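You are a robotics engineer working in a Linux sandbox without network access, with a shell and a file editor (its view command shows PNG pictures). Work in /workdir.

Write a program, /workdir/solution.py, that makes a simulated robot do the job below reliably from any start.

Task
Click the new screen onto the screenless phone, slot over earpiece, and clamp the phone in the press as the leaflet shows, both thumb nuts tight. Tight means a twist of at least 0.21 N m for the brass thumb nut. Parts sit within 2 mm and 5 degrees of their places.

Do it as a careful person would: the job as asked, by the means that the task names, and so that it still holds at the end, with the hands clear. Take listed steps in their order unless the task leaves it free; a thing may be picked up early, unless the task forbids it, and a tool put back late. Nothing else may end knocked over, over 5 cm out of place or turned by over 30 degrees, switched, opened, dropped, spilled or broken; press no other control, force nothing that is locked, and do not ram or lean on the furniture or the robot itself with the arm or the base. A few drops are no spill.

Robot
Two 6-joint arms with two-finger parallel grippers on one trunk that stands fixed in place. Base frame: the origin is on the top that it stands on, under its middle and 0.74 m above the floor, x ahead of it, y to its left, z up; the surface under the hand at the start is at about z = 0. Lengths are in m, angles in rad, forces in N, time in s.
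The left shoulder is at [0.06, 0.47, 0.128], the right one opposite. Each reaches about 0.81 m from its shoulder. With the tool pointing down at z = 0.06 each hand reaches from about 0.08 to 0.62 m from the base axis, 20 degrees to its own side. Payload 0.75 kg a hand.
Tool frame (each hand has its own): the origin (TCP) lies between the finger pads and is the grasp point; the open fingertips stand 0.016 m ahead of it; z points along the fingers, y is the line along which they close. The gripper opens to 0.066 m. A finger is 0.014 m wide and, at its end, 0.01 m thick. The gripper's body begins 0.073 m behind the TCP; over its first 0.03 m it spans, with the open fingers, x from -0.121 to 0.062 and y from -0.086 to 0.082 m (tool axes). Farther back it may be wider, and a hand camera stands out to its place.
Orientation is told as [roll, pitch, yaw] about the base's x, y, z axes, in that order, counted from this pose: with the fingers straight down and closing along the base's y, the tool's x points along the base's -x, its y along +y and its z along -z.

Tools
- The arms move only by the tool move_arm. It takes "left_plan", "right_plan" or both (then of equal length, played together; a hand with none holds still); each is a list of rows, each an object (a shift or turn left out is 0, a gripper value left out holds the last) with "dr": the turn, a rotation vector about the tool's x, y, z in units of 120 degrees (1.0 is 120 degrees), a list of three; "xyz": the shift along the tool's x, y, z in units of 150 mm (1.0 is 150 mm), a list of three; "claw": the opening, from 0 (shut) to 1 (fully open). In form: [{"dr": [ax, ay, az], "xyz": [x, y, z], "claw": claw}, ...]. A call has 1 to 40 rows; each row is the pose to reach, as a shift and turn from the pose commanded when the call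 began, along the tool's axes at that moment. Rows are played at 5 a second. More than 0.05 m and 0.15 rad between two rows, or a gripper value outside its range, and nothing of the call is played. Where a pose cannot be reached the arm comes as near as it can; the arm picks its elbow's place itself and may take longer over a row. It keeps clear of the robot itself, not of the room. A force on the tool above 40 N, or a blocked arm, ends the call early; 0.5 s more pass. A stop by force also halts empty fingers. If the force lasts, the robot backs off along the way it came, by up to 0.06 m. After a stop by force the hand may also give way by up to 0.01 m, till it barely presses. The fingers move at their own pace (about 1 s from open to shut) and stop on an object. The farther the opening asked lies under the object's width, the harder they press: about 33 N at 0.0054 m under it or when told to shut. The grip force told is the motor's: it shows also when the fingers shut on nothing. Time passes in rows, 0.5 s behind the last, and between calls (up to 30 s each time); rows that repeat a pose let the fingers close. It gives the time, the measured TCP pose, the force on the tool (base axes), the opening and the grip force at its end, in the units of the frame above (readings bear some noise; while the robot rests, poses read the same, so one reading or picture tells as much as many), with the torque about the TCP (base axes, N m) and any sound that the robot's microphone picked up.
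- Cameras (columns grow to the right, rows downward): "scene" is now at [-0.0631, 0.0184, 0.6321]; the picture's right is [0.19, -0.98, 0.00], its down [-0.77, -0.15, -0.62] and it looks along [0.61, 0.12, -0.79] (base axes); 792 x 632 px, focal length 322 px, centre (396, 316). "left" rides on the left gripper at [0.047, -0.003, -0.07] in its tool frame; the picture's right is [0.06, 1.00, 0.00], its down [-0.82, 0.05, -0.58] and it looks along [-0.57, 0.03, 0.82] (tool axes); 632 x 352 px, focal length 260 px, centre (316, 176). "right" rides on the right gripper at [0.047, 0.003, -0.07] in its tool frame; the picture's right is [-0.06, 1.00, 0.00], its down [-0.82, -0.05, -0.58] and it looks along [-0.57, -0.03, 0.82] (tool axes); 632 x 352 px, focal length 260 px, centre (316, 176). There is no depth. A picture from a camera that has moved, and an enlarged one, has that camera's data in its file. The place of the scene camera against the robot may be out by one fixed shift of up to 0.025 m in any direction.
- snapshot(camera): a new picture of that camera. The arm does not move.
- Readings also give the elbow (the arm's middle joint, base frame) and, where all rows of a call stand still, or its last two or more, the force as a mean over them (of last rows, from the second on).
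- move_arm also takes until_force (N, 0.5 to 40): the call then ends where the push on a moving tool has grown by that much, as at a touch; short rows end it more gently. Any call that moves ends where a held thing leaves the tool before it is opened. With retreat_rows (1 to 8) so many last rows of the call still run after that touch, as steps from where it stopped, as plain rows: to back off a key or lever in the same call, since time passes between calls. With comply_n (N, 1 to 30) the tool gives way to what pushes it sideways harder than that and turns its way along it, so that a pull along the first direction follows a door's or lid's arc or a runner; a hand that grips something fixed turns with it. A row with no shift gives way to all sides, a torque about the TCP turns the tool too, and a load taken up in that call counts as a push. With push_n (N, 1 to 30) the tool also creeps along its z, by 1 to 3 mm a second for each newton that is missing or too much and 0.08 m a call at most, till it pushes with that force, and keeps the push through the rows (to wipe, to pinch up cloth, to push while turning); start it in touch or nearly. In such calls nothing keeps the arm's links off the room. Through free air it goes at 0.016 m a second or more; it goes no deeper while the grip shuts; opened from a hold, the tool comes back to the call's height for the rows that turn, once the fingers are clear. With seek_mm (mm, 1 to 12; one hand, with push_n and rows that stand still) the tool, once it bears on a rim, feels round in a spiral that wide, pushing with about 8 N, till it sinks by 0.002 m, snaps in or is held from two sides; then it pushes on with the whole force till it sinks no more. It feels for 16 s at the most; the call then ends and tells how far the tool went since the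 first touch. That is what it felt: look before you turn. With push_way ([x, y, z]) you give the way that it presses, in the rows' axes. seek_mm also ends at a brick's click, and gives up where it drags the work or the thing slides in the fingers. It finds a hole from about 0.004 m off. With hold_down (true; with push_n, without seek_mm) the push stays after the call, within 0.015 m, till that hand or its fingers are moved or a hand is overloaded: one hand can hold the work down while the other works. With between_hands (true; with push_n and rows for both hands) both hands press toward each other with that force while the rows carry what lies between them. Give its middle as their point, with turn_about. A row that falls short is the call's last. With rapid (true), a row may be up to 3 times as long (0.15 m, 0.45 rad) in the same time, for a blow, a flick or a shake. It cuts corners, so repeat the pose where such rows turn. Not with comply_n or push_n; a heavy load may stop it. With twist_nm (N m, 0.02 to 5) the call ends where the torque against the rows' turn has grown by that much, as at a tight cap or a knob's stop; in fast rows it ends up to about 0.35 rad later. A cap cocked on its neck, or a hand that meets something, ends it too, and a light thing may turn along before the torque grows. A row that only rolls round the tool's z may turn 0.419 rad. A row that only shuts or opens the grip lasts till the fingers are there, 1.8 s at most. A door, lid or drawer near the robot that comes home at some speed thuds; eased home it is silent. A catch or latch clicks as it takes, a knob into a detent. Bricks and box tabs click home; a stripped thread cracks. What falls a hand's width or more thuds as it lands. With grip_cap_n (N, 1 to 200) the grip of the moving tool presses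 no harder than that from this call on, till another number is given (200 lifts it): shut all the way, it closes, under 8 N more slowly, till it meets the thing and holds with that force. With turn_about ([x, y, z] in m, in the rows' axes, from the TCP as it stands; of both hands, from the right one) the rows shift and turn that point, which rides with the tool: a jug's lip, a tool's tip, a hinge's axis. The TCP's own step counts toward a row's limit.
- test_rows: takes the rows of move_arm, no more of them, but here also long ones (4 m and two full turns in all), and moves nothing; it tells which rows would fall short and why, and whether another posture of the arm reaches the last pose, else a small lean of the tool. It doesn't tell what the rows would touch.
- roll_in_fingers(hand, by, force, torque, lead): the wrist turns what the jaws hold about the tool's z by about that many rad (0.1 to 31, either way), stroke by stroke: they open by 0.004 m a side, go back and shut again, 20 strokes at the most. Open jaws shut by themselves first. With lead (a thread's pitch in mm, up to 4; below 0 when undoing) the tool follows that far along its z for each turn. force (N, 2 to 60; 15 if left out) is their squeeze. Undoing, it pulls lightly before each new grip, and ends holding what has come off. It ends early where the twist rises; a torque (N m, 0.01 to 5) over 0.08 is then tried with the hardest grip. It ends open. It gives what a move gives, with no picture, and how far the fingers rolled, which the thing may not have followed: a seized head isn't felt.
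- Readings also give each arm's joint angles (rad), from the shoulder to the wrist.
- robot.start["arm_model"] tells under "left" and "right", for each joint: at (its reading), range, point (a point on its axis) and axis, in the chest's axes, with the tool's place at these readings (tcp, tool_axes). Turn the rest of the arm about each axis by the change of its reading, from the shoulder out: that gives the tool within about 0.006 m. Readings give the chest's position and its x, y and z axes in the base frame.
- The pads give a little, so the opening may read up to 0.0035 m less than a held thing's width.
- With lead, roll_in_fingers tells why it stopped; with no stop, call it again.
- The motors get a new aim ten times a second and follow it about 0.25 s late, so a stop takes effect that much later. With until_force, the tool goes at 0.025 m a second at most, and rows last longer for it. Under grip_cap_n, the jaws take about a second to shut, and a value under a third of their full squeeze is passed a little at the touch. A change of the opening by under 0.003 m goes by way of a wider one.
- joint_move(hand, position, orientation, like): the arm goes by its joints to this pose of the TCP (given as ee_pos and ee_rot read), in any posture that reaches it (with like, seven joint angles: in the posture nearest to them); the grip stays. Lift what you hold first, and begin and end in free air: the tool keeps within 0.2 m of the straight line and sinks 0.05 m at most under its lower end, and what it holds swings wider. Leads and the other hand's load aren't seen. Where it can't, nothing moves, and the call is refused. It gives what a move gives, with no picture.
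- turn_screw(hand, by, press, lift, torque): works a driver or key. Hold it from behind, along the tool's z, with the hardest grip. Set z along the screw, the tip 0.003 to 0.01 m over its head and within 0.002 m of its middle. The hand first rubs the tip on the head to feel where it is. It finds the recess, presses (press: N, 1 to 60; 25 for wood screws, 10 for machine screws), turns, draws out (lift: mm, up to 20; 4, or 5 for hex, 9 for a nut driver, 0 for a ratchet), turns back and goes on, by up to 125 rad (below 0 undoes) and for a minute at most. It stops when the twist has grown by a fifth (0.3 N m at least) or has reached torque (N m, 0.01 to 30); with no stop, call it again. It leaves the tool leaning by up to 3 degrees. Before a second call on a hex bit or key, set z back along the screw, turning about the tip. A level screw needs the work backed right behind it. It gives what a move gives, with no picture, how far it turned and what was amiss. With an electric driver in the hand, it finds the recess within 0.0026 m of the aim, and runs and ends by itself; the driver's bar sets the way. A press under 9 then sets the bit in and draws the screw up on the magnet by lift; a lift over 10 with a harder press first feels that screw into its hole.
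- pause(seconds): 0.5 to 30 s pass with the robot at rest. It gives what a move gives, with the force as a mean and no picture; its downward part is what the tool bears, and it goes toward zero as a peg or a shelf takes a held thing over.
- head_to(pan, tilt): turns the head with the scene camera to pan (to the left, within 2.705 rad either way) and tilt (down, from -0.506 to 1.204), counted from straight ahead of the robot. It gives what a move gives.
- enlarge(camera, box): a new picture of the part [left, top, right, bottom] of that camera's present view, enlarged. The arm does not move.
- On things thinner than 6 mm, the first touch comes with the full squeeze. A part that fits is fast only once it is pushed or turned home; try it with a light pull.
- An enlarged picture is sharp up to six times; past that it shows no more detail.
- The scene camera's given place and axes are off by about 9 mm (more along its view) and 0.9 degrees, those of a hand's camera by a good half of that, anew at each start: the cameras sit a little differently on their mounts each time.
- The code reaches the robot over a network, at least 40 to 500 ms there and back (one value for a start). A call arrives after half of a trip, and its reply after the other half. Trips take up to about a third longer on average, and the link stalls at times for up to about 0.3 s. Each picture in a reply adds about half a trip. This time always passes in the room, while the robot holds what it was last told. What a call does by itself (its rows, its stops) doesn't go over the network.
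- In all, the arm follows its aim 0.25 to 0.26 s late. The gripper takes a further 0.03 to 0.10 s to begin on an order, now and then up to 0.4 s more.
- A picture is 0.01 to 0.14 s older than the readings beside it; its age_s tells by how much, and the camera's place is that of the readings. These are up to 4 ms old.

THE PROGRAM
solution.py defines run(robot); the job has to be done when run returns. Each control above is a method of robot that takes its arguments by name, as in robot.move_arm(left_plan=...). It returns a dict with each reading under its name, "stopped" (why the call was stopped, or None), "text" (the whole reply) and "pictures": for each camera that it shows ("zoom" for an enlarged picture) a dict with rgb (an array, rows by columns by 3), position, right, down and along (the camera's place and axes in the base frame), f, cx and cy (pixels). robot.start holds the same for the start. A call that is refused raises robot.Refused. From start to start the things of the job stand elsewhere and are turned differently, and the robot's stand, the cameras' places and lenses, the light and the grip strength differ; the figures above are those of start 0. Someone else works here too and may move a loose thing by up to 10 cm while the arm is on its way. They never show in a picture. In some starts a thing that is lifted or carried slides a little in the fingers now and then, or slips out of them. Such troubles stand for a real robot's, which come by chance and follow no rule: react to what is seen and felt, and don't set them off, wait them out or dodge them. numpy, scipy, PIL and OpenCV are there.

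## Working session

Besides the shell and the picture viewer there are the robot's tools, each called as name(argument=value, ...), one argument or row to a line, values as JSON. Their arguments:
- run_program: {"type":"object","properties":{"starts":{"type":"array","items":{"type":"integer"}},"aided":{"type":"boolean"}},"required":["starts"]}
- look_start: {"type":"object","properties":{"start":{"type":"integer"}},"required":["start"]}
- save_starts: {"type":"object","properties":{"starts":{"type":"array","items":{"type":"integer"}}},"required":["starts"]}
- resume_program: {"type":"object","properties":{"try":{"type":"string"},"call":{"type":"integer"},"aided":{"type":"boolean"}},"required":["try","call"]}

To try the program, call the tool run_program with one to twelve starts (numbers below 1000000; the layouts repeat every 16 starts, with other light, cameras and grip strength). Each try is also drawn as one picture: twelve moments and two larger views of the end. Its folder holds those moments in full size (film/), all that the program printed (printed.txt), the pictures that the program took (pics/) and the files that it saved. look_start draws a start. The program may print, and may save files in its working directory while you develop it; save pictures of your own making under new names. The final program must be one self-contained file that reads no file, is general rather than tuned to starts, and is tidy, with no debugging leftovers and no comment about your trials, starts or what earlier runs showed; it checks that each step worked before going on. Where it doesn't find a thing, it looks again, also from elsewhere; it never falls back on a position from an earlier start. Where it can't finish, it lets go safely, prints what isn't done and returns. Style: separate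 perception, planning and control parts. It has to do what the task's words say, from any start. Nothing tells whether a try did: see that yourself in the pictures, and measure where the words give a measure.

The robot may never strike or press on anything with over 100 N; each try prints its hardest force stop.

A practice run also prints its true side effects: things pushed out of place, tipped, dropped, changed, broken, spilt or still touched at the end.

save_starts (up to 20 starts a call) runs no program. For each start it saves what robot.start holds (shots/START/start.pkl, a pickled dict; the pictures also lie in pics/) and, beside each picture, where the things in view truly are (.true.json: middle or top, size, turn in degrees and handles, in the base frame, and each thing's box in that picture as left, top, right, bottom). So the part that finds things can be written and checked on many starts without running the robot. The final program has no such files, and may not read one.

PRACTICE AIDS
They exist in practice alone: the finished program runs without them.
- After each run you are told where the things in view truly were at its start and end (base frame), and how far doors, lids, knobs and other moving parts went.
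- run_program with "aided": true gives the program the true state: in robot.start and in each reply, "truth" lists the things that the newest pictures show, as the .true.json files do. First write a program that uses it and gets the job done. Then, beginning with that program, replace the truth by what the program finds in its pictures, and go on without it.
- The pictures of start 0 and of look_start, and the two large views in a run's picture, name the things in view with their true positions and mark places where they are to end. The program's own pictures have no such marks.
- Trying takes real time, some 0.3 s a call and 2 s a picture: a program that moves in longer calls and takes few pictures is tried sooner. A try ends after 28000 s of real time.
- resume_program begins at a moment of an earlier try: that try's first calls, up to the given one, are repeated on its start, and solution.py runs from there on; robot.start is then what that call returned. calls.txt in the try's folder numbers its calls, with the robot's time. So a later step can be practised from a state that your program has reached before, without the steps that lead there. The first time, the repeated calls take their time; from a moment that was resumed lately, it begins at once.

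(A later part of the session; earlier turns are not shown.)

```bash
cd /workdir; cat src/c_vision.py
```

```text
# =============================================================================
# Perception
# =============================================================================

def ramp(x, low, high):
    return np.clip((x - low) / (high - low), 0, 1)


class View:
    """One picture and the camera body that took it."""

    def __init__(self, picture, camera):
        self.camera = camera
        self.rgb = np.ascontiguousarray(picture['rgb'][:, :, :3], np.float32)
        self.f = float(picture['f'])
        self.centre = np.array([picture['cx'], picture['cy']], float) - 0.5
        self.size = np.array(self.rgb.shape[1::-1])
        self._maps = {}

    def project(self, points):
        local = apply(inv(self.camera.world), points)
        depth = np.maximum(local[..., 2], 1e-3)
        return self.centre + self.f * local[..., :2] / depth[..., None], local

    def inside(self, pixels, margin=3):
        return np.all((pixels >= margin) & (pixels <= self.size - 1 - margin), axis=-1)

    def smooth(self, sigma):
        if sigma not in self._maps:
            self._maps[sigma] = cv2.GaussianBlur(self.rgb, (0, 0), sigma)
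        return self._maps[sigma]

    def colour(self, name):
        """How much each pixel (0 to 1) belongs to a colour class."""
        if name not in self._maps:
            r, g, b = np.moveaxis(self.smooth(0.7), 2, 0) + 6
            value = np.maximum(np.maximum(r, g), b)
            light = max(np.percentile(value, 85), 120)
            warmth = (r - b) / value
            if name == 'green':
                out = ramp((g - r) / g, 0.15, 0.3) * ramp((g - b) / g, 0.03, 0.12)
            elif name == 'red':
                out = ramp((r - g) / r, 0.47, 0.57)
            elif name == 'brass':
                out = ramp((g - b) / g, 0.32, 0.44) * ramp((r - g) / r, 0.55, 0.47) * ramp((r - g) / r, -0.15, -0.05)
            elif name == 'dark':
                out = ramp(value / light, 0.46, 0.24) * ramp(np.abs(warmth), 0.5, 0.35)
            elif name == 'dim':
                out = ramp(value / light, 0.75, 0.5) * ramp(np.abs(warmth), 0.5, 0.35)
            elif name == 'white':
                out = ramp(np.minimum(g, b) / light, 0.55, 0.8)
            else:
                usual = np.percentile(warmth[value > 0.6 * light], 75)
                out = ramp(usual - warmth, 0.06, 0.12) * ramp(value / light, 0.35, 0.45) * ramp((g - r) / g, 0.25, 0.15)
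            self._maps[name] = out.astype(np.float32)
        return self._maps[name]

    def ridges(self):
        """Edge strength (0 to 1) for eight directions of the edge's normal."""
        if 'ridges' not in self._maps:
            image = self.smooth(1.0)
            scale = 8 * (image.mean(axis=2, keepdims=True) + 40)
            gx, gy = cv2.Sobel(image, -1, 1, 0) / scale, cv2.Sobel(image, -1, 0, 1) / scale
            xx, xy, yy = (gx * gx).sum(2), (gx * gy).sum(2), (gy * gy).sum(2)
            maps = []
            for a in np.arange(8) * np.pi / 8:
                across = np.maximum(xx * np.cos(a) ** 2 + 2 * xy * np.cos(a) * np.sin(a) + yy * np.sin(a) ** 2, 0)
                strength = np.maximum(np.sqrt(across) - 1.5 * np.sqrt(np.maximum(xx + yy - across, 0)) - 0.008, 0)
                maps.append((strength / (strength + 0.03)).astype(np.float32))
            self._maps['ridges'] = maps
        return self._maps['ridges']


def hidden(points, eye, bodies):
    """Which of the points the bodies' solids hide from the eye."""
    out = np.zeros(len(points), bool)
    for body in bodies:
        T = inv(body.world)
        start, end = apply(T, points), apply(T, eye)
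        for planes in body.shape.solids:
            a = start @ planes[:, :3].T + planes[:, 3] + 0.12 * MM
            b = planes[:, :3] @ end + planes[:, 3] + 0.12 * MM
            if np.all(b < 0):
                continue
            cross = a / np.where(np.abs(a - b) < 1e-12, 1e-12, a - b)
            enter = np.where(a > 0, np.where(b > 0, 2.0, cross), 0.0).max(axis=1)
            leave = np.where((a <= 0) & (b > 0), cross, 1.0).min(axis=1)
            out |= enter < leave
    return out


def patch_points(view, body, box, blockers):
    """The visible ones of 21 points on a colour patch (x0, x1, y0, y1) of a body."""
    grid = [(x * MM, y * MM, body.shape.top) for x in np.linspace(*box[:2], 7) for y in np.linspace(*box[2:], 3)]
    points = apply(body.world, grid)
    others = [other for other in blockers if other is not body]
    return points[view.inside(view.project(points)[0]) & ~hidden(points, view.camera.world[:3, 3], others)]


def colour_share(view, body, blockers):
    """The share of a body's visible patches that have their colour."""
    shares, weights = [], []
    for name, weight, *box in body.shape.patches:
        u, v = view.project(patch_points(view, body, box, blockers))[0].round().astype(int).T
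        if weight > 0 and len(u):
            shares.append(view.colour(name)[v, u].mean())
            weights.append(weight * len(u))
    return float(np.average(shares, weights=weights)) if shares else 0.0


class Sight:
    """The edges of one body that one view should show."""

    def __init__(self, view, body, blockers):
        self.view, self.body = view, body
        eye = view.camera.world[:3, 3]
        edges = body.shape.edges_from(apply(inv(body.world), eye))
        points = apply(body.world, edges[:, :3])
        pixels, local = view.project(points)
        keep = np.flatnonzero(view.inside(pixels) & (local[:, 2] > 0.01))
        self.index = keep[~hidden(points[keep], eye, set(blockers) | {body})]
        self.edges = edges[self.index]
        self.found = np.zeros((len(self.index), 2))
        self.trust = np.zeros(len(self.index))
        self.update()

    def update(self):
        T = self.body.world
        self.points = apply(T, self.edges[:, :3])
        self.pixels, local = self.view.project(self.points)
        ahead = self.view.project(self.points + 1e-4 * self.edges[:, 3:6] @ T[:3, :3].T)[0] - self.pixels
        self.tangent = ahead / np.maximum(np.linalg.norm(ahead, axis=1, keepdims=True), 1e-9)
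        self.normal = np.c_[-self.tangent[:, 1], self.tangent[:, 0]]
        self.per_mm = self.view.f * MM / np.maximum(local[:, 2], 0.01)

    def measure(self, reach):
        """Look across each edge, up to reach (mm), for the nearest clear step in colour."""
        if not len(self.edges):
            return
        window = np.maximum(reach * self.per_mm, 1.5)
        step = max(0.5, window.max() / 24)
        offsets = step * np.arange(-int(window.max() / step) - 3, int(window.max() / step) + 4)
        image = self.view.smooth(0.6 if step < 1 else 1.2)
        across = self.pixels[:, None] + offsets[None, :, None] * self.normal[:, None]
        strips = []
        for along in (-1.5, 0.0, 1.5):
            at = (across + along * self.tangent[:, None]).astype(np.float32)
            strips.append(cv2.remap(image, at[..., 0], at[..., 1], cv2.INTER_CUBIC, borderMode=cv2.BORDER_REPLICATE))
        profile = sum(strips) / 3
        slope = np.gradient(profile, step, axis=1)
        contrast = self.edges[:, 6:9]
        strength = np.where(contrast.any(axis=1)[:, None], np.einsum('nlc,nc->nl', slope, contrast),
                            np.linalg.norm(slope, axis=2))
        askew = np.linalg.norm(strips[2] - strips[0], axis=2) / 3
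        clear = np.maximum(strength - askew - 1.5, 0) / (profile.mean(axis=2) + 40)
        clear = clear / (clear + 0.04)
        peak = np.zeros(strength.shape, bool)
        peak[:, 1:-1] = (strength[:, 1:-1] >= strength[:, :-2]) & (strength[:, 1:-1] > strength[:, 2:])
        peak &= (np.abs(offsets) <= window[:, None]) & self.view.inside(across, 1)
        worth = peak * clear * np.exp(-(offsets / window[:, None]) ** 2)
        rows, best = np.arange(len(worth)), np.clip(worth.argmax(axis=1), 1, len(offsets) - 2)
        before, middle, after = (strength[rows, best + k] for k in (-1, 0, 1))
        fine = np.clip(0.5 * (before - after) / np.minimum(before - 2 * middle + after, -1e-6), -0.5, 0.5)
        self.found = self.pixels + (offsets[best] + fine * step)[:, None] * self.normal
        self.trust = np.where(worth[rows, best] > 0.05, clear[rows, best], 0.0)

    def misses(self):
        return np.einsum('ni,ni->n', self.found - self.pixels, self.normal)

    def agreement(self):
        """The share of the expected edges that the picture shows in their place."""
        if len(self.edges) < 8:
            return 0.0
        good = (self.trust > 0) & (np.abs(self.misses()) < np.maximum(0.9, 0.35 * self.per_mm))
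        return float(np.average(good, weights=self.edges[:, 9]))


def image_motion(view, body, points, free):
    """How the points' pixels move with each free body's six pose numbers."""
    camera = view.camera.world
    local = apply(inv(camera), points)
    depth = np.maximum(local[:, 2], 0.01)
    lens = np.zeros((len(points), 2, 3))
    lens[:, 0, 0] = lens[:, 1, 1] = view.f / depth
    lens[:, :, 2] = -view.f * local[:, :2] / depth[:, None] ** 2
    lens = lens @ camera[:3, :3].T
    J = np.zeros((len(points), 2, 6 * len(free)))
    for k, mover in enumerate(free):
        sign = int(body.rides_on(mover)) - int(view.camera.rides_on(mover))
        if sign:
            T = mover.world
            J[:, :, 6 * k:6 * k + 3] = sign * lens @ T[:3, :3]
            J[:, :, 6 * k + 3:6 * k + 6] = sign * np.cross((points - T[:3, 3])[:, None], lens) @ T[:3, :3]
    return J


class Fit:
    """Moves free bodies until their shapes lie on the pictures.

    pairs lists (view, body); free maps a body to the spread of its pose about
    where it is now; blockers are the bodies that may hide edges.
    """

    def __init__(self, pairs, free, blockers):
        self.pairs, self.free, self.blockers = pairs, list(free), blockers
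        self.start = [body.local.copy() for body in self.free]
        self.sigma = np.concatenate([free[body] for body in self.free])
        self.sights = []

    def offset(self):
        return np.concatenate([between(T, body.local) for T, body in zip(self.start, self.free)])

    def step(self, change):
        for k, body in enumerate(self.free):
            body.local = moved(body.local, change[6 * k:6 * k + 6])

    def undo(self):
        for T, body in zip(self.start, self.free):
            body.local = T.copy()

    def look(self):
        self.sights = [Sight(view, body, self.blockers) for view, body in self.pairs]
        return self.sights

    def search(self, blurs=(5.0, 2.5, 1.2), trials=3000):
        """A random search over blurred edge and colour maps (blurs in mm), for poses that are far off."""
        rng = np.random.default_rng(0)
        width = None
        for blur in blurs:
            terms = [term for sight in self.look() for term in self._search_terms(sight, blur)]
            if not terms:
                break
            stiffness = sum(np.einsum('nia,nib->ab', J, J) / scale ** 2 for _, _, J, _, _, scale in terms)
            stiffness /= sum(len(term[1]) for term in terms)
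            for reach, count in ((width, 2 * trials), (blur, trials)):
                precision = np.diag(self.sigma ** -2.0) + (stiffness / reach ** 2 if reach else 0)
                root = np.linalg.cholesky(np.linalg.inv(precision))
                if reach == width:
                    best = np.zeros(len(self.sigma))
                changes = best + np.vstack([0 * best, rng.standard_normal((count, len(best))) @ root.T])
                score = -0.006 * (((changes + self.offset()) / self.sigma) ** 2).sum(axis=1)
                score += self._search_score(terms, changes.astype(np.float32))
                best = changes[score.argmax()]
            self.step(best)
            width = blur * 1.1
        return self

    def _search_terms(self, sight, blur):
        view, body = sight.view, sight.body
        if len(sight.edges) < 6:
            return
        scale = float(np.median(sight.per_mm))
        shrink = max(1, int(blur * scale / 2))
        sigma = max(0.6 * blur * scale / shrink, 0.6)

        def soften(image, grow):
            if grow:
                image = cv2.dilate(image, np.ones((2 * int(0.4 * blur * scale) + 1,) * 2, np.uint8))
            small = cv2.resize(image, None, fx=1 / shrink, fy=1 / shrink, interpolation=cv2.INTER_AREA)
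            return cv2.GaussianBlur(small, (0, 0), sigma)

        def term(maps, layer, points, weights):
            pixels = (view.project(points)[0] + 0.5) / shrink
            return maps, pixels, image_motion(view, body, points, self.free) / shrink, layer, weights, scale / shrink

        some = slice(None, None, max(1, len(sight.edges) // 120))
        layer = np.round(np.arctan2(sight.normal[some, 1], sight.normal[some, 0]) * 8 / np.pi).astype(int) % 8
        weights = sight.edges[some, 9]
        yield term(np.array([soften(m, True) for m in view.ridges()]), layer, sight.points[some], weights / weights.sum())
        for name, weight, *box in body.shape.patches:
            points = patch_points(view, body, box, self.blockers)
            if len(points):
                yield term(soften(view.colour(name), False)[None], 0, points, np.full(len(points), weight / 35))

    @staticmethod
    def _search_score(terms, changes):
        score = 0
        for maps, pixels, J, layer, weights, _ in terms:
            at = (pixels.reshape(-1) + changes @ J.reshape(-1, J.shape[2]).T.astype(np.float32)).astype(int)
            u, v = np.clip(at[:, 0::2], 0, maps.shape[2] - 1), np.clip(at[:, 1::2], 0, maps.shape[1] - 1)
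            score = score + maps[layer, v, u] @ weights
        return score

    def refine(self, reaches=(3.0, 2.0, 1.2, 0.8, 0.5, 0.5)):
        """Robust least squares on the edges, in ever narrower windows (mm)."""
        for k, reach in enumerate(reaches):
            if k in (0, len(reaches) - 2):
                self.look()
            for sight in self.sights:
                sight.measure(reach)
            for _ in range(3):
                H, g = np.diag(self.sigma ** -2.0), -self.offset() / self.sigma ** 2
                for sight in self.sights:
                    J = np.einsum('ni,nia->na', sight.normal, image_motion(sight.view, sight.body, sight.points, self.free))
                    miss, weight = sight.misses(), self.weights(sight, reach)
                    H, g = H + J.T @ (J * weight[:, None]), g + J.T @ (weight * miss)
                self.step(np.linalg.solve(H, g))
                for sight in self.sights:
                    sight.update()
        return self

    @staticmethod
    def weights(sight, reach):
        soft = np.maximum(0.35 * reach * sight.per_mm, 0.45)
        noise = 0.5 ** 2 + (0.2 * sight.per_mm) ** 2
        return sight.trust * sight.edges[:, 9] / noise / (1 + (sight.misses() / soft) ** 2)

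    def agreement(self, body=None, view=None):
        """The worst agreement among the sights of this body or view that show enough."""
        shares = [s.agreement() for s in self.sights
                  if body in (None, s.body) and view in (None, s.view) and len(s.edges) >= 8]
        return min(shares, default=0.0)

    def overall(self, view, bodies):
        """The agreement of all that a view should show of these bodies, or None if that is too little."""
        sights = [s for s in self.sights if s.view is view and s.body in bodies]
        counts = [len(s.edges) * (len(s.edges) >= 8) for s in sights]
        return float(np.average([s.agreement() for s in sights], weights=counts)) if sum(counts) >= 25 else None


def candidates(view, shape, height, area, count=3):
    """The best places (score, pose) for a shape that lies flat in an area (x0, x1, y0, y1), by its colours."""
    cell = 3 * MM if shape.length > 0.05 else 1.5 * MM
    margin = int((shape.length / 2 + 15 * MM) / cell)
    corners = np.array([(x, y) for x in area[:2] for y in area[2:]])
    lens = np.array([[view.f, 0, view.centre[0]], [0, view.f, view.centre[1]], [0, 0, 1]]) @ inv(view.camera.world)[:3]
    found = []
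    for yaw in np.arange(0, max(shape.symmetry, DEG), 5 * DEG):
        plane = flat(0, 0, height + shape.top, yaw)
        low, high = (corners @ plane[:2, :2]).min(axis=0), (corners @ plane[:2, :2]).max(axis=0)
        n, m = ((high - low) / cell).astype(int) + 1
        grid = np.array([[0, cell, low[0] - margin * cell], [cell, 0, low[1] - margin * cell], [0, 0, 0], [0, 0, 1]])
        sums = {name: cv2.integral(cv2.warpPerspective(view.colour(name), lens @ plane @ grid, (m + 2 * margin, n + 2 * margin),
                                                       flags=cv2.INTER_LINEAR | cv2.WARP_INVERSE_MAP))
                for name in {patch[0] for patch in shape.patches}}
        i, j = np.mgrid[:n, :m].reshape(2, -1)
        score = np.ones(len(i))
        for name, weight, *box in shape.patches:
            i0, i1, j0, j1 = np.round(np.array(box) * MM / cell).astype(int) + margin + (0, 1, 0, 1)
            S = sums[name]
            if len(i) == n * m:
                total = (S[i1:i1 + n, j1:j1 + m] - S[i0:i0 + n, j1:j1 + m] - S[i1:i1 + n, j0:j0 + m] + S[i0:i0 + n, j0:j0 + m]).ravel()
                keep = total > 0.3 * (i1 - i0) * (j1 - j0)
                i, j, score, total = i[keep], j[keep], score[keep], total[keep]
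            else:
                total = S[i + i1, j + j1] - S[i + i0, j + j1] - S[i + i1, j + j0] + S[i + i0, j + j0]
            mean = np.clip(total / ((i1 - i0) * (j1 - j0)), 0, 1)
            score *= (0.04 + 0.96 * (mean if weight > 0 else 1 - mean)) ** abs(weight)
        ground = (low + cell * np.c_[i, j]) @ plane[:2, :2].T
        score[((ground < area[0::2]) | (ground > area[1::2])).any(axis=1)] = 0
        for _ in range(count if len(i) else 0):
            k = score.argmax()
            found.append((float(score[k]), flat(*ground[k], height, yaw)))
            score[np.hypot(i - i[k], j - j[k]) < 0.7 * shape.width / cell] = 0
    best = []
    for score, T in sorted(found, key=lambda item: -item[0]):
        if len(best) < count and score > 0.1 and all(norm(T[:3, 3] - other[:3, 3]) > 0.7 * shape.width for _, other in best):
            best.append((score, T))
    return best
```

```bash
cd /workdir; cat src/d_bench.py
```

```text
class Trouble(Exception):
    """Something did not go as planned."""


def demand(condition, complaint):
    if not condition:
        raise Trouble(complaint)


def camera_pose(picture):
    u, _, v = np.linalg.svd(np.c_[picture['right'], picture['down'], picture['along']])
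    T = pose(picture['position'])
    T[:3, :3] = u @ v
    return T


class Bench:
    """Keeps track of where the things are, with the scene camera and the hands' cameras."""

    PRESS_AREA = (0.15, 0.48, -0.3, 0.3)
    WHOLE_AREA = (-0.05, 0.62, -0.62, 0.62)
    TILTS = np.array([(20, 0), (-20, 0), (38, 0), (-38, 0), (55, 0), (-55, 0), (0, 17), (0, -17)]) * DEG
    SURE, LIKELY = 0.86, 0.7

    def __init__(self, robot, arms):
        self.robot, self.arms = robot, arms
        self.scene = Body('scene camera', local=camera_pose(robot.start['pictures']['scene']))
        self.overview = View(robot.start['pictures']['scene'], self.scene)
        self.press = Body('press', press_shape())
        self.mould = Body('mould', mould_shape())
        self.phone = Body('phone', phone_shape())
        self.screen = Body('screen', screen_shape())
        self.pad = Body('pad', slab_shape(96.9, 28.0, 8, 'dark'))
        self.plate = Body('plate', slab_shape(99.85, 27.05, 10, 'red'))
        self.nuts = [Body('nut', nut_shape()) for _ in range(2)]
        self.loose = [self.mould, self.plate, self.pad, self.screen, self.phone] + self.nuts
        self.known = []
        self.stack = [self.press]

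    def blockers(self):
        return self.known + [body for arm in self.arms for body in arm.bulk]

    # ----- pictures -----

    def new_overview(self):
        self.overview = View(self.robot.snapshot(camera='scene')['pictures']['scene'], self.scene)

    def zoom(self, T, shape, margin=25 * MM):
        """An enlarged scene picture round a shape at a pose."""
        pixels = self.overview.project(apply(T, np.vstack(shape.corners)))[0]
        size = self.overview.size
        border = margin * self.overview.f / norm(T[:3, 3] - self.scene.world[:3, 3])
        box = size * np.clip(((np.ptp(pixels, axis=0) + 2 * border) / size).max(), 1 / 6, 1)
        corner = np.clip((pixels.min(axis=0) + pixels.max(axis=0) - box) / 2, 0, size - box)
        reply = self.robot.enlarge(camera='scene', box=[int(v) for v in np.r_[corner, corner + box]])
        return View(reply['pictures']['zoom'], self.scene)

    # ----- finding things from afar -----

    def survey(self):
        """Find the press and the loose parts. Their known heights correct the scene camera."""
        self.new_overview()
        views = {self.press: self.find_press()}
        for part in self.loose:
            views[part] = self.find(part)
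        self.level_scene({body: view for body, view in views.items() if view is not None})

    def find_press(self):
        found = []
        for _, T in candidates(self.overview, self.press.shape, 0, self.PRESS_AREA, 4):
            self.press.local, given = T, self.scene.local.copy()
            view = self.zoom(T, self.press.shape, 35 * MM)
            fit = Fit([(view, self.press)], {self.press: spread(12, 18, 0.8, 4)}, []).search((6, 3, 1.5)).refine()
            found.append((fit.agreement(), self.press.local, view))
            if fit.agreement() > 0.7:
                break
        agreement, self.press.local, view = max(found, key=lambda item: item[0], default=(0, None, None))
        demand(agreement > 0.5, 'the press is not to be seen')
        self.known.append(self.press)
        self.move_all(raised(np.eye(4), -self.press.world[2, 3]))
        return view

    def move_all(self, change):
        for body in [self.scene] + self.known:
            if body.parent is None:
                body.local = change @ body.local

    def level_scene(self, views):
        """Tilt and lift the whole scene so that the things that lie flat come to their heights."""
        rows, misses = [], []
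        for body in views:
            x, y, z = body.world[:3, 3]
            height = 0 if body is self.press or body in self.nuts else RIB_TOP
            if body is not self.mould and tilt_of(body.world) < 3 * DEG and abs(z - height) < 10 * MM:
                weight = 0.3 if body in self.nuts else 1.0
                rows.append(weight * np.array([1, y, -x]))
                misses.append(weight * (height - z))
        rows, misses = np.vstack([rows, [[0, 0.07, 0], [0, 0, 0.07]]]), np.r_[misses, 0, 0]
        lift, roll, pitch = np.linalg.lstsq(rows, misses, rcond=None)[0]
        self.move_all(pose((0, 0, lift), (roll, pitch, 0)))
        self.press.local = flat(*self.press.world[:2, 3], 0, yaw_of(self.press.world))
        Fit([(views[self.press], self.press)], {self.press: spread(2, 1.5, 0.1, 0.5)}, self.blockers()).refine()

    def places(self, part, view, area, fallen):
        """Where a part may lie by its colours: on the bench and, if it may have fallen, on the press."""
        yield from candidates(view, part.shape, 2 * MM if part in self.nuts else RIB_TOP - 4 * MM, area, 4)
        x, y = self.press.world[:2, 3]
        for height in (28 * MM, 48 * MM) if fallen else ():
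            yield from candidates(view, part.shape, height, (x - 0.07, x + 0.07, y - 0.13, y + 0.13), 2)

    def guesses(self, part, close, area, fallen):
        """Views, poses and their spreads from which to fit a part: first lying flat, then leaning."""
        shape, seen = part.shape, []
        for _, T in self.places(part, close or self.overview, area, fallen):
            if not self.taken(T, part):
                seen.append((close or self.zoom(T, shape), T))
                for tilt in (2, 9):
                    yield *seen[-1], spread(8, 8, tilt, 5) if shape.symmetry else spread(5, 5, tilt / 2, 0.01)
        for (view, T), tilt in product(seen if fallen and shape.symmetry else (), self.TILTS):
            ray = (view.camera.world - T)[:3, 3]
            rise = max(np.abs(np.sin(tilt)) @ (shape.width, shape.length) / 2 + 5 * MM - T[2, 3], 0)
            yield view, shifted(T @ pose(turn=(*tilt, 0)), ray * rise / ray[2]), spread(8, 8, 9, 7)

    def match(self, part, view, sigma):
        """Fit a part from where it is put. Gives how well its edges agree, or 0 if its colours do not."""
        fit = Fit([(view, part)], {part: sigma}, self.blockers()).search((6, 3, 1.5)).refine()
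        shown = len(fit.sights[0].edges) > 0.35 * len(part.shape.edges)
        return fit.agreement() if shown and colour_share(view, part, self.blockers()) > 0.45 else 0.0

    def find(self, part, close=None, area=WHOLE_AREA, fallen=False):
        """Look for a loose part in the overview or in a hand's view. Gives the view that shows it, or None."""
        self.forget(part)
        best = (self.LIKELY, part.local, None)
        for view, part.local, sigma in self.guesses(part, close, area, fallen):
            best = max(best, (self.match(part, view, sigma), part.local, view), key=lambda item: item[0])
            if best[0] > self.SURE:
                break
        _, part.local, view = best
        if view is not None:
            self.known.append(part)
        return view

    def taken(self, T, part):
        """Whether this place belongs to a part that could be mistaken for the given one."""
        rivals = self.nuts + [self.phone] if part in self.nuts else []
        for other in rivals:
            if other in self.known:
                x, y, _ = np.abs(apply(inv(other.world), T[:3, 3]))
                if x < other.shape.length / 2 and y < other.shape.width / 2:
                    return True
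        return False

    def forget(self, part):
        part.attach(None)
        self.known = [body for body in self.known if body is not part]
        self.stack = [body for body in self.stack if body is not part]

    def is_bare(self, T, shape):
        """Whether the overview shows nothing but the table where a shape would lie."""
        x, y = shape.length / 2 + 10 * MM, shape.width / 2 + 20 * MM
        grid = [(a, b, 0) for a in np.linspace(-x, x, 21) for b in np.linspace(-y, y, 11)]
        pixels = self.overview.project(apply(T, grid))[0]
        if not self.overview.inside(pixels).all():
            return False
        u, v = pixels.round().astype(int).T
        return np.mean(sum(self.overview.colour(name)[v, u] for name in ('grey', 'dark', 'green', 'red', 'brass'))) < 0.02

    # ----- measuring from nearby -----

    def sight_part(self, arm, part, wide):
        """Measure the hand against a part that lies before it. Tells whether the part is there."""
        view = arm.picture()
        for search in sorted({wide, True}):
            free = {arm.hand: spread(10, 8, 3, 3) if search else spread(2, 2, 0.7, 0.7)}
            fit = Fit([(view, part)], free, self.blockers())
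            if search:
                fit.search((8, 4, 2))
            off = fit.refine().offset()
            if fit.agreement() > 0.6 and norm(off[:3]) < 20 * MM and norm(off[3:]) < 9 * DEG:
                arm.learn()
                return True
            fit.undo()
        return False

    @staticmethod
    def shows(view, body):
        return bool(view.inside(view.project(body.world[:3, 3])[0]))

    def align_with_arm(self, arm):
        """Remove the scene camera's sideways error, from a hand's look at the press."""
        view, read = arm.picture(), arm.hand.world
        pairs = [(view, body) for body in self.known if self.shows(view, body)]
        best = (0, None)
        for shift in [(0, 0)] + [(x, y) for x in (-0.018, 0.018) for y in (-0.018, 0.018)]:
            arm.hand.local = shifted(read, (*shift, 0))
            fit = Fit(pairs, {arm.hand: spread(14, 8, 3, 3)}, self.blockers()).search((10, 5, 2.5)).refine()
            best = max(best, (fit.agreement(self.press), arm.hand.local), key=lambda item: item[0])
            if best[0] > 0.7:
                break
        if best[0] < 0.5:
            arm.hand.local = read
            return False
        change = pose((*(read - best[1])[:2, 3], 0))
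        self.move_all(change)
        arm.hand.local = change @ best[1]
        arm.learn()
        return True

    def sight_nut(self, arm, nut):
        """Measure the hand against the press, and how high a nut stands on its stud."""
        close, far = arm.picture(), self.zoom(self.press.world, self.press.shape, 10 * MM)
        below = [body for body in self.stack if body is not nut]
        height = spread(0.1, 3, 0.1, 0.01)
        for guides in ([], below + [nut], below):
            before = [(body, body.local) for body in (arm.hand, nut, self.scene)]
            if guides:
                Fit([(far, nut)], {nut: height}, self.blockers()).search((2.5, 1.2))
                Fit([(close, body) for body in guides], {arm.hand: spread(5, 5, 2, 2)}, self.blockers()).search().refine()
                Fit([(close, nut), (far, nut)], {nut: height}, self.blockers()).search((2.5, 1.2))
            free = {arm.hand: spread(2, 2, 0.7, 0.7), self.scene: spread(0.1, 0.1, 0.02, 0.02), nut: height / 3}
            fit = Fit([(view, body) for view in (close, far) for body in below + [nut]], free, self.blockers())
            fit.refine((2.0, 1.2, 0.8, 0.5, 0.5))
            if fit.agreement(nut, close) > 0.75 and (fit.overall(close, below) or 0) > 0.55:
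                arm.learn()
                return True
            for body, local in before:
                body.local = local
        return False

    def sight_stack(self, arm, part, wide):
        """Measure the hand, and a part that is held or lies there, against the press and what is on it."""
        close, far = arm.picture(), self.zoom(self.press.world, self.press.shape, 10 * MM)
        below = [body for body in self.stack if body is not part]
        for search in sorted({wide, True}):
            before = [(body, body.local) for body in [arm.hand, part, self.scene] + below]
            if search:
                own = spread(4, 3, 5, 3) if part.shape.symmetry else spread(3, 3, 5, 0.01)
                if part.rides_on(arm.hand):
                    Fit([(close, part)], {part: own}, self.blockers()).search((5, 2.5, 1.2)).refine()
                pairs = [(close, body) for body in below] + ([(far, part)] if part.rides_on(arm.hand) else [])
                Fit(pairs, {arm.hand: spread(7, 6, 2, 2)}, self.blockers()).search((6, 3, 1.5)).refine()
                if not part.rides_on(arm.hand):
                    Fit([(close, part), (far, part)], {part: own}, self.blockers()).search((5, 2.5, 1.2))
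            free = {arm.hand: spread(2, 2, 0.7, 0.7) if search else spread(0.5, 0.3, 0.2, 0.2),
                    self.scene: spread(0.1, 0.1, 0.02, 0.02),
                    part: spread(1, 1, 1, 0.7 if part.shape.symmetry else 0.01)}
            free.update({body: spread(0.3, 0.05, 0.03, 0.2 if body.shape.symmetry else 0.01) for body in below[1:]})
            fit = Fit([(view, body) for view in (close, far) for body in below + [part]], free, self.blockers())
            fit.refine((2.0, 1.2, 0.8, 0.5, 0.5))
            ties = [share for share in (fit.overall(close, below), fit.overall(far, [part])) if share is not None]
            if fit.agreement(part, close) > 0.55 and ties and min(ties) > 0.45:
                arm.learn()
                return True
            for body, local in before:
                body.local = local
        return False
```

```bash
cd /workdir; cat src/e_control.py src/f_plan.py
```

```text
# =============================================================================
# Control
# =============================================================================

DOWN = np.diag([-1.0, 1.0, -1.0, 1.0])
JOINTS = [0, 1, 3, 4, 5, 6]
WAIST, SHOULDER, ROLL = 0, 1, 5
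TRAVEL_HEIGHT = 0.115


class Chain:
    """The kinematics of one arm."""

    def __init__(self, start, side):
        model, chest = start['arm_model'][side], np.array(start['chest position'])
        self.at = np.array(model['at'])[JOINTS]
        self.limits = np.array(model['range'])[JOINTS]
        self.points = np.array(model['point'])[JOINTS] + chest
        self.axes = np.array(model['axis'])[JOINTS]
        self.axes /= np.linalg.norm(self.axes, axis=1, keepdims=True)
        self.home = pose(model['tcp'] + chest, Rotation.from_matrix(np.array(model['tool_axes']).T).as_rotvec())
        self.shoulder = self.points[SHOULDER]
        self.clockwise = -np.sign(self.axes[ROLL, 2])
        self.wrist = apply(inv(self.home), self.points[4])

    def forward(self, q):
        """The tool's pose and its Jacobian, in the tool's axes."""
        T, points, axes = np.eye(4), [], []
        for point, axis, angle in zip(self.points, self.axes, q - self.at):
            points.append(apply(T, point))
            axes.append(T[:3, :3] @ axis)
            turn = pose(turn=axis * angle)
            turn[:3, 3] = point - turn[:3, :3] @ point
            T = T @ turn
        T, axes = T @ self.home, np.array(axes)
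        return T, np.vstack([(np.cross(axes, T[:3, 3] - points) @ T[:3, :3]).T, (axes @ T[:3, :3]).T])

    def pose(self, q):
        return self.forward(q)[0]

    def inverse(self, T, q=None):
        q = self.guess(T) if q is None else q.copy()
        for _ in range(30):
            now, J = self.forward(q)
            miss = between(now, T)
            if norm(miss) < 1e-6:
                break
            step = np.linalg.solve(J.T @ J + 1e-5 * np.eye(6), J.T @ miss)
            q += step * min(1, 0.4 / np.abs(step).max())
        return q

    def guess(self, T):
        """The start posture, with the waist and the roll turned toward a pose."""
        (x0, y0), (x1, y1) = (self.points[4] - self.shoulder)[:2], (apply(T, self.wrist) - self.shoulder)[:2]
        swing = wrap(np.arctan2(y1, x1) - np.arctan2(y0, x0))
        q = self.at.copy()
        q[WAIST] += swing * np.sign(self.axes[WAIST, 2])
        q[ROLL] = wrap(q[ROLL] - self.clockwise * (yaw_of(T) - yaw_of(self.home) - swing))
        return q

    def stretch(self, T):
        """The distance from the shoulder to the wrist with the tool at a pose."""
        return norm(apply(T, self.wrist) - self.shoulder)

    def radius(self, q):
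        return norm((self.pose(q)[:3, 3] - self.shoulder)[:2])


class HandError:
    """Learns how the true hand differs from its reading: by joint offsets, a shift, and a local rest."""

    OFFSETS = np.array([0.012, 0.012, 0.012, 0.025, 0.025, 0.04])
    LOCAL, OLD, NEW = spread(2, 2, 0.7, 0.7), spread(1.5, 1.5, 0.6, 0.6), spread(0.02, 0.02, 0.01, 0.01)

    def __init__(self, chain):
        self.chain = chain
        self.places, self.errors, self.weights = [], [], None

    def describe(self, q):
        T, J = self.chain.forward(q)
        return q, np.c_[J * self.OFFSETS, np.vstack([T[:3, :3].T * 5 * MM, np.zeros((3, 3))])]

    def covariance(self, a, b):
        return a[1] @ b[1].T + np.exp(-(norm(a[0] - b[0]) / 0.5) ** 2) * np.diag(self.LOCAL ** 2)

    def learn(self, q, error):
        older = [k for k, place in enumerate(self.places) if norm(place[0] - q) > 0.06][-25:]
        self.places = [self.places[k] for k in older] + [self.describe(q)]
        self.errors = [self.errors[k] for k in older] + [error]
        K = np.block([[self.covariance(a, b) for b in self.places] for a in self.places])
        noise = np.concatenate([self.OLD] * len(older) + [self.NEW])
        self.weights = np.linalg.solve(K + np.diag(noise ** 2), np.concatenate(self.errors))

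    def at(self, q):
        if not self.places:
            return np.zeros(6)
        here = self.describe(q)
        return np.hstack([self.covariance(here, place) for place in self.places]) @ self.weights


class Arm:
    """Moves one soft arm so that its true hand comes to the pose asked for.

    The joints sag, stick and then jump. Each aim therefore leads its joint by
    the friction, and fine moves are repeated until the readings are right.
    """

    JUMP = 0.002

    def __init__(self, robot, side, sounds):
        self.robot, self.side, self.sounds = robot, side, sounds
        self.chain = Chain(robot.start, side)
        self.error = HandError(self.chain)
        self.hand = Body('hand', gripper_shape())
        self.blades = [Body('blade', blade_shape(k), parent=self.hand) for k in (-1, 1)]
        self.bulk = [self.hand] + self.blades
        self.q = np.array(robot.start[side + '_joint angles'])[JOINTS]
        self.reply = None
        self.read(robot.start)
        self.aim, self.bias, self.load = self.q.copy(), np.zeros(6), 0.0
        self.camera = Body('camera', parent=self.hand)
        self.camera.put(camera_pose(robot.start['pictures'][side]))
        self.mount = self.camera.local
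        self.finger_views = []
        self.calibrate_camera(View(robot.start['pictures'][side], self.camera))
        self.parked = False

    # ----- readings -----

    def read(self, reply):
        if reply is not self.reply:
            self.sounds += re.findall('[a-z]+', reply.get('heard') or '')
        self.reply = reply
        turn = Rotation.from_euler('xyz', reply[self.side + '_ee_rot']).as_rotvec()
        self.q = self.chain.inverse(pose(reply[self.side + '_ee_pos'], turn) @ DOWN,
                                    np.array(reply[self.side + '_joint angles'])[JOINTS])
        self.gap = reply[self.side + '_finger_gap']
        self.hand.local = self.true_pose(self.q)
        for k, blade in zip((-1, 1), self.blades):
            blade.local = pose((0, k * self.gap / 2, 0))

    def true_pose(self, q):
        return moved(self.chain.pose(q), self.error.at(q))

    def joints_for(self, T, near=None):
        q = self.chain.inverse(T, near)
        for _ in range(3):
            q = self.chain.inverse(T @ inv(moved(np.eye(4), self.error.at(q))), q)
        return q

    def learn(self):
        """Take the hand's present, measured pose as true."""
        self.error.learn(self.q, between(self.chain.pose(self.q), self.hand.world))

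    def picture(self):
        return View(self.robot.snapshot(camera=self.side)['pictures'][self.side], self.camera)

    def calibrate_camera(self, view):
        """Find how the camera sits on the hand, from the fingers that it sees."""
        fingers = [Body('finger', finger_shape(k), blade.local, self.hand) for k, blade in zip((-1, 1), self.blades)]
        self.finger_views += [(view, finger) for finger in fingers]
        self.camera.local = self.mount
        Fit(self.finger_views, {self.camera: spread(4.5, 5, 0.35, 0.35)}, []).search((4, 2, 1)).refine()

    # ----- moves -----

    def sag(self, q):
        T = self.chain.pose(q)
        outward = (T[:3, 3] - self.chain.shoulder)[:2]
        lean = T[:2, 2] @ outward / norm(outward)
        shoulder = (42 + 6.5 * self.load) * norm(outward) - 2.5
        return np.array([0, shoulder, 8.5 + 0.8 * self.load, 0, 8 * lean, 0]) * 1e-3 + self.bias

    def friction(self, q):
        return np.array([2.3, 3.5 + 23 * self.chain.radius(q), 7.5, 3.5, 4, 4]) * 1e-3

    def command(self, control, **arguments):
        try:
            self.read(control(**arguments))
        except self.robot.Refused as refusal:
            raise Trouble('the %s arm refused a move (%s)' % (self.side, refusal))

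    def play(self, aims, claw=None, **options):
        """Send joint aims as rows. Tells whether they ran to their end; a stop is a trouble unless the options ask for one."""
        self.parked = False
        for k in range(0, len(aims), 40):
            origin, rows = self.chain.pose(self.aim), []
            for aim in aims[k:k + 40]:
                step = between(origin, self.chain.pose(aim))
                rows.append({'xyz': (step[:3] / 0.15).tolist(), 'dr': (step[3:] / (120 * DEG)).tolist()})
            if claw is not None:
                rows[0]['claw'] = claw
            self.command(self.robot.move_arm, **{self.side + '_plan': rows}, **options)
            self.aim = aim
            stop = self.reply['stopped'] or ('out of reach' in self.reply['text'] and 'out of reach')
            if stop:
                self.rest()
                demand(options, 'the %s arm was %s' % (self.side, stop.split(';')[0]))
                return False
        return True

    def move_by_joints(self, aim):
        """Set the aim outright. Rows only shift it."""
        T = self.chain.pose(aim)
        self.command(self.robot.joint_move, hand=self.side, position=T[:3, 3].tolist(),
                     orientation=Rotation.from_matrix((T @ DOWN)[:3, :3]).as_euler('xyz').tolist(),
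                     like=list(self.reply[self.side + '_joint angles']))
        self.aim = aim

    def rest(self):
        """After a stop, whose place is not told: aim so that the arm stays where it is."""
        self.aim = self.q.copy()
        self.move_by_joints(self.q - self.sag(self.q))

    def spaced(self, aims, stride):
        """The aims with others between them, so that no row is too long."""
        out, last = [], self.aim
        for aim in aims:
            step = between(self.chain.pose(last), self.chain.pose(aim))
            count = int(max(norm(step[:3]) / stride, norm(step[3:]) / 0.12, np.abs(aim - last).max() / 0.12)) + 1
            out += [last + (aim - last) * (k + 1) / count for k in range(count)]
            last = aim
        return out

    def follow(self, way, stride, claw=None, rest=True, **options):
        """Go along joint readings. At the end the aim lets the joints rest, unless they are to push on."""
        aims, anchor, sense = [], self.q, np.zeros(6)
        for q in way:
            moves = np.abs(q - anchor) > 0.0012
            sense, anchor = np.where(moves, np.sign(q - anchor), sense), np.where(moves, q, anchor)
            aims.append(q - self.sag(q) + sense * self.friction(q))
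        last = way[-1] - self.sag(way[-1]) if rest else aims[-1]
        self.play(self.spaced(aims, stride) + [aims[-1], last], claw, **options)

    def line(self, start, target, stride):
        """Joint readings along the straight way from a posture to a pose."""
        origin, way = self.true_pose(start), [start]
        step = between(origin, target)
        count = int(max(norm(step[:3]) / stride, norm(step[3:]) / 0.1)) + 1
        for k in range(count):
            way.append(self.joints_for(moved(origin, step * (k + 1) / count), way[-1]))
        return way[1:]

    def go(self, *targets, stride=14 * MM, **options):
        """Go straight to each pose in turn."""
        way = [self.q]
        for target in targets:
            way += self.line(way[-1], target, stride)
        self.follow(way[1:], 30 * MM, **options)

    def travel(self, target, claw=None, lack=lambda T: TRAVEL_HEIGHT - T[2, 3]):
        """Up, across and clear of the mast, and down to a pose. lack(pose) tells how much higher the way must lie."""
        def lifted(T):
            return raised(T, max(lack(T), 0))

        up = self.line(self.q, lifted(self.hand.world), 10 * MM)
        top = self.joints_for(lifted(target))
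        across = [up[-1]]
        for goal in (self.clear_of_mast(up[-1]), self.clear_of_mast(top), top):
            across += list(np.linspace(across[-1], goal, int(np.abs(goal - across[-1]).max() / 0.02) + 2)[1:])
        across = [self.joints_for(lifted(self.true_pose(q)), q) for q in self.thinned(across)]
        self.follow(self.thinned([self.q] + up) + across + self.line(top, target, 20 * MM), 45 * MM, claw)

    def thinned(self, way):
        """The way after its first posture, with as few rows as a calm pace allows."""
        out = [way[0]]
        for q, after in zip(way[1:], way[2:]):
            step = between(self.chain.pose(out[-1]), self.chain.pose(after))
            if norm(step[:3]) > 32 * MM or norm(step[3:]) > 0.115:
                out.append(q)
        return out[1:] + [way[-1]]

    def clear_of_mast(self, q):
        q = q.copy()
        while norm(self.chain.pose(q)[:2, 3]) < 0.21:
            q[WAIST] -= 0.02
        return q

    def park(self):
        """Go out of the way, to where the arm hides nothing."""
        if not self.parked:
            place = pose((0.3, self.chain.shoulder[1], 0.22)) @ DOWN
            if self.hand.world[2, 3] < 0.2:
                self.travel(place)
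            self.move_by_joints(self.chain.inverse(place))
            self.parked = True

    def nudge(self, miss):
        """Lessen miss(q), a vector in m, with the joints that promise most for their jumps."""
        now = miss(self.q)
        J = np.array([miss(self.q + 1e-3 * unit) - now for unit in np.eye(6)]).T / 1e-3
        options = []
        for chosen in list(product((False, True), repeat=6))[1:]:
            step, part = np.zeros(6), J[:, chosen]
            step[list(chosen)] = -np.linalg.solve(part.T @ part + 4e-4 * np.eye(sum(chosen)), part.T @ now)
            if np.all(np.abs(step[list(chosen)]) > 0.0013):
                options.append((norm(now + J @ step) ** 2 + norm(part * self.JUMP) ** 2, step))
        if options:
            step = min(options, key=lambda option: option[0])[1]
            goal = self.q + step
            self.follow([goal], 30 * MM)
            self.bias += 0.2 * (step != 0) * np.clip(self.q - goal, -0.005, 0.005)

    def settle(self, miss, good, tries):
        """Nudge until good(miss) holds."""
        for _ in range(tries):
            if good(miss(self.q)):
                return True
            self.nudge(miss)
        return good(miss(self.q))

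    def by_shoulder(self, q, height):
        """The posture that lies higher by the shoulder's turn alone."""
        return q - np.eye(6)[SHOULDER] * height / self.chain.radius(q)

    def sink(self, depth, **options):
        """Go down by the shoulder alone, while the other joints stick where they are."""
        self.follow([self.by_shoulder(self.q, -depth * k) for k in (0.3, 0.65, 1)], 30 * MM, **options)

    @property
    def wound(self):
        """How far the wrist is rolled from its middle, clockwise from above."""
        return self.chain.clockwise * self.q[ROLL]

    @property
    def roll_lag(self):
        """How far the wrist's roll trails its aim, clockwise from above."""
        return self.chain.clockwise * self.aim[ROLL] - self.wound

    def roll_to(self, angle, gap=None, **options):
        """Turn the hand about its own axis, after opening to a gap if one is given. Tells whether it got there."""
        turn = np.eye(6)[ROLL] * (self.chain.clockwise * angle - self.aim[ROLL])
        aims = list(np.linspace(self.aim, self.aim + turn, int(norm(turn) / 0.4) + 2))
        return self.play(aims if gap else aims[1:], gap and gap / FULL_GAP, **options)

    def grip(self, gap):
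        """Open to a gap, or shut with 0."""
        self.play([self.aim], claw=min(gap / FULL_GAP, 1.0))


# =============================================================================
# Planning
# =============================================================================

Move = namedtuple('Move', 'cost arm source grasp goal')

# Of each part in the press: how high its underside lies when it is seated and when it enters its guide,
# and how high the things under the fingertips stand. Then how far the fingertips should reach below its
# underside for a firm hold, how closely it must be lined up, and its weight (N).
Handling = namedtuple('Handling', 'seat entry ledge depth play weight')
HANDLING = {name: Handling(*np.array(sizes) * MM, weight) for name, sizes, weight in [
    ('mould', (14.0, 61.0, 14.0, 3.0, 1.0), 1.0), ('phone', (22.0, 26.0, 14.0, 4.5, 0.85), 0.8),
    ('screen', (28.5, 29.5, 28.7, 6.5, 0.6), 0.2), ('pad', (29.5, 61.0, 29.5, 3.5, 1.0), 1.1),
    ('plate', (37.5, 61.0, 37.5, 2.5, 1.0), 3.0), ('nut', (55.3, 61.0, 47.5, -2.0, 0.9), 0.7)]}
PLATE_TOP = 47.5 * MM
LONGEST_STRETCH = 0.59
TIP_CORNERS = FINGER_TIP + np.array([[-4.8, 0, 0], [4.8, 0, 0]]) * MM


def opening_for(part):
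    return min(part.shape.width + 14 * MM, FULL_GAP)


def tool_over(yaw, lean, height, centre=FINGER_TIP):
    """The tool's pose with a point of it over the origin, and with the fingertips at a height."""
    turn = flat(0, 0, 0, yaw) @ DOWN @ pose(turn=(0, lean, 0))
    return shifted(turn, (*-apply(turn, centre)[:2], height - apply(turn, TIP_CORNERS)[:, 2].min()))


def grasp_pose(part, yaw, lean, along, depth):
    """The tool's pose in a part's axes. A nut is held on the wrist's own axis."""
    return shifted(tool_over(yaw, lean, -depth, FINGER_TIP * (part.shape.symmetry > 0, 1, 1)), (along, 0, 0))


def alike(part, T):
    """All poses in which a part lies just as it does at T."""
    return [T @ flat(0, 0, 0, yaw) for yaw in np.arange(0, 2 * np.pi - 0.01, part.shape.symmetry or 15 * DEG)]


def cloud(shape, spacing=7 * MM):
    """Points all over a shape's solids."""
    points = []
    for corners in shape.corners:
        for k, a in enumerate(corners):
            points += [np.linspace(a, b, int(norm(a - b) / spacing) + 2) for b in corners[:k]]
    return np.unique((np.vstack(points) / (3 * MM)).round(), axis=0) * 3 * MM


def distance_to(body, points):
    local = apply(inv(body.world), points)
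    return min((local @ planes[:, :3].T + planes[:, 3]).max(axis=1).min() for planes in body.shape.solids)


class Planner:
    """Chooses the arm and the grasp that take a part from where it is to where it belongs."""

    LEANS = np.array([0, 5, -5, 10, -10, 15, -15, 20, -20, 25, -25, 30, -30]) * DEG

    def __init__(self, bench, arms):
        self.bench, self.arms = bench, arms
        robot = Shape()
        robot.drum(0, 0, 0, 800, 30)
        robot.drum(0, 0, 0, 25, 60)
        for arm in arms:
            robot.drum(*arm.chain.shoulder[:2] / MM, 0, 160, 75)
        self.robot = Body('robot', robot)
        self.body_points = cloud(gripper_shape())
        self.blade_points = [cloud(blade_shape(k), 4 * MM) for k in (-1, 1)]

    def reach_cost(self, arm, T):
        stretch = arm.chain.stretch(raised(T, max(TRAVEL_HEIGHT - T[2, 3], 0)))
        roll = abs(arm.chain.guess(T)[ROLL])
        if stretch > LONGEST_STRETCH or roll > 2.8:
            return np.inf
        near_leaflet = apply(T, self.body_points[::20])[:, 0].max() - 0.5
        return 80 * max(stretch - 0.56, 0) + 0.3 * roll + 30 * max(near_leaflet, 0)

    @staticmethod
    def joints_allow(arm, T):
        for target in (T, raised(T, max(TRAVEL_HEIGHT - T[2, 3], 0))):
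            q = arm.chain.inverse(target)
            inside = np.all((q > arm.chain.limits[:, 0] + 0.08) & (q < arm.chain.limits[:, 1] - 0.08))
            if not inside or norm(between(arm.chain.pose(q), target)) > 1e-4:
                return False
        return True

    def room(self, part, points):
        """How far points keep from the things other than a part."""
        middle = points.mean(axis=0)[:2]
        others = [body for body in self.bench.known if body is not part and norm(body.world[:2, 3] - middle) < 0.35]
        return min(distance_to(body, points) for body in others + [self.robot])

    def crowding(self, part, points):
        """The cost of points that come near the other things."""
        return max(5 - self.room(part, points) / MM, 0) ** 2 / 5

    def open_gripper(self, part):
        gap = opening_for(part)
        return np.vstack([self.body_points] + [p + (0, k * gap / 2, 0) for k, p in zip((-1, 1), self.blade_points)])

    def moves(self, part, goals):
        """The possible moves with the firmest hold, the cheapest first, as far as reach can tell."""
        found = []
        alongs = {'phone': [0, 15, -15, 30, -30], 'screen': [0, 15, -15, 30, -30], 'nut': [0]}.get(part.name, [0, 12, -12])
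        sources = alike(part, part.world)
        yaws = (0, np.pi) if part.shape.symmetry > np.pi else (0,)
        for arm, yaw, lean, along in product(self.arms, yaws, self.LEANS, alongs):
            grasp = grasp_pose(part, yaw, lean, along * MM, HANDLING[part.name].depth)
            starts = sorted((self.reach_cost(arm, T @ grasp), k) for k, T in enumerate(sources))[:8]
            if starts[0][0] < np.inf:
                ends = sorted((self.reach_cost(arm, T @ grasp), k) for k, T in enumerate(goals))[:2]
                awkward = 0.08 * abs(lean) / DEG + 0.06 * abs(along)
                found += [Move(awkward + a + b, arm, sources[k], grasp, goals[j]) for a, k in starts for b, j in ends]
        return sorted((move for move in found if move.cost < np.inf), key=lambda move: move.cost)

    def shallowed(self, part, move):
        """The move with the fingertips no deeper than what lies under them allows."""
        across = np.linspace(part.shape.width / 2, opening_for(part) / 2 + 3 * MM, 4)
        tips = np.vstack([TIP_CORNERS + (0, k * y, 0) for y in across for k in (-1, 1)])
        for rise in np.linspace(0, max(HANDLING[part.name].depth - 0.5 * MM, 0), 4):
            points = apply(move.source @ raised(move.grasp, rise), tips)
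            if points[:, 2].min() > 4 * MM and self.room(part, points) > 1 * MM:
                break
        return move._replace(grasp=raised(move.grasp, rise), cost=move.cost + 0.1 * rise / MM)

    def best(self, part, goals, avoid=()):
        """The best move that the joints allow and that leaves room round the gripper, or None."""
        best = None
        for move in self.moves(part, goals)[:120]:
            if best is not None and move.cost >= best.cost:
                break
            move = self.shallowed(part, move)
            start, end = move.source @ move.grasp, move.goal @ move.grasp
            if self.joints_allow(move.arm, start) and self.joints_allow(move.arm, end):
                cost = move.cost + self.crowding(part, apply(start, self.open_gripper(part)))
                cost += self.crowding(part, apply(end, self.body_points))
                cost += 1.5 * sum(norm(between(start, tried) * (1, 1, 1, 0.05, 0.05, 0.05)) < 6 * MM for tried in avoid)
                if best is None or cost < best.cost:
                    best = move._replace(cost=cost)
        return best

    def relay(self, part, goals):
        """A move to a bare spot of the table that lies nearer to both arms, or None."""
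        spots = [flat(x, y, 0, yaw) for x in np.arange(0.12, 0.25, 0.02) for y in np.arange(-0.2, 0.21, 0.04)
                 for yaw in ((np.pi / 2, np.pi / 3, 2 * np.pi / 3) if part.shape.symmetry else (0,))]
        spots.sort(key=lambda T: norm(T[:2, 3] - (0.16, 0.3 * goals[0][1, 3])))
        for spot in [T for T in spots if self.bench.is_bare(T, part.shape)][:4]:
            move = self.best(part, alike(part, spot))
            if move is not None:
                return move
        return None

    def approaches(self, spot, centre=FINGER_TIP):
        """Arms and tool poses with the fingertips at a level pose, the easiest first."""
        options = []
        for arm, yaw, lean in product(self.arms, np.arange(0, 360, 30) * DEG, self.LEANS):
            T = spot @ tool_over(yaw, lean, 0, centre)
            options.append((self.reach_cost(arm, T) + 0.08 * abs(lean) / DEG + 0.3 * abs(np.sin(yaw)), arm, T))
        options = sorted((option for option in options if option[0] < np.inf), key=lambda option: option[0])[:16]
        options = [(cost + self.crowding(None, apply(T, self.body_points)), arm, T)
                   for cost, arm, T in options if self.joints_allow(arm, T)]
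        return [option[1:] for option in sorted(options, key=lambda option: option[0])]

    def touch(self, part, x, y):
        """The arm and the tool's pose with which shut fingers press on a point of a part's top."""
        options = self.approaches(flat(*apply(part.world, (x, y, part.shape.top)), yaw_of(part.world)))
        demand(options, 'the %s is out of reach' % part.name)
        return options[0]

    def lookouts(self, x, y):
        """Arms and tool poses, from two sides at most, from which a hand's camera looks down on a spot."""
        options = self.approaches(flat(x, y, 0.15, 0), centre=(-0.05, 0, 0.16))
        return options[:1] + [option for option in options if option[1][:3, 0] @ options[0][1][:3, 0] < 0.6][:1]

    def turner(self, nut):
        """The arm that reaches a nut best with an upright hand, and that hand's pose in mid-stroke."""
        T = flat(*nut.world[:2, 3], PLATE_TOP, 0) @ grasp_pose(nut, 0, 0, 0, -6.5 * MM)
        arm = min(self.arms, key=lambda arm: arm.chain.stretch(T))
        return arm, T @ pose(turn=(0, 0, -arm.chain.clockwise * arm.chain.guess(T)[ROLL]))
```

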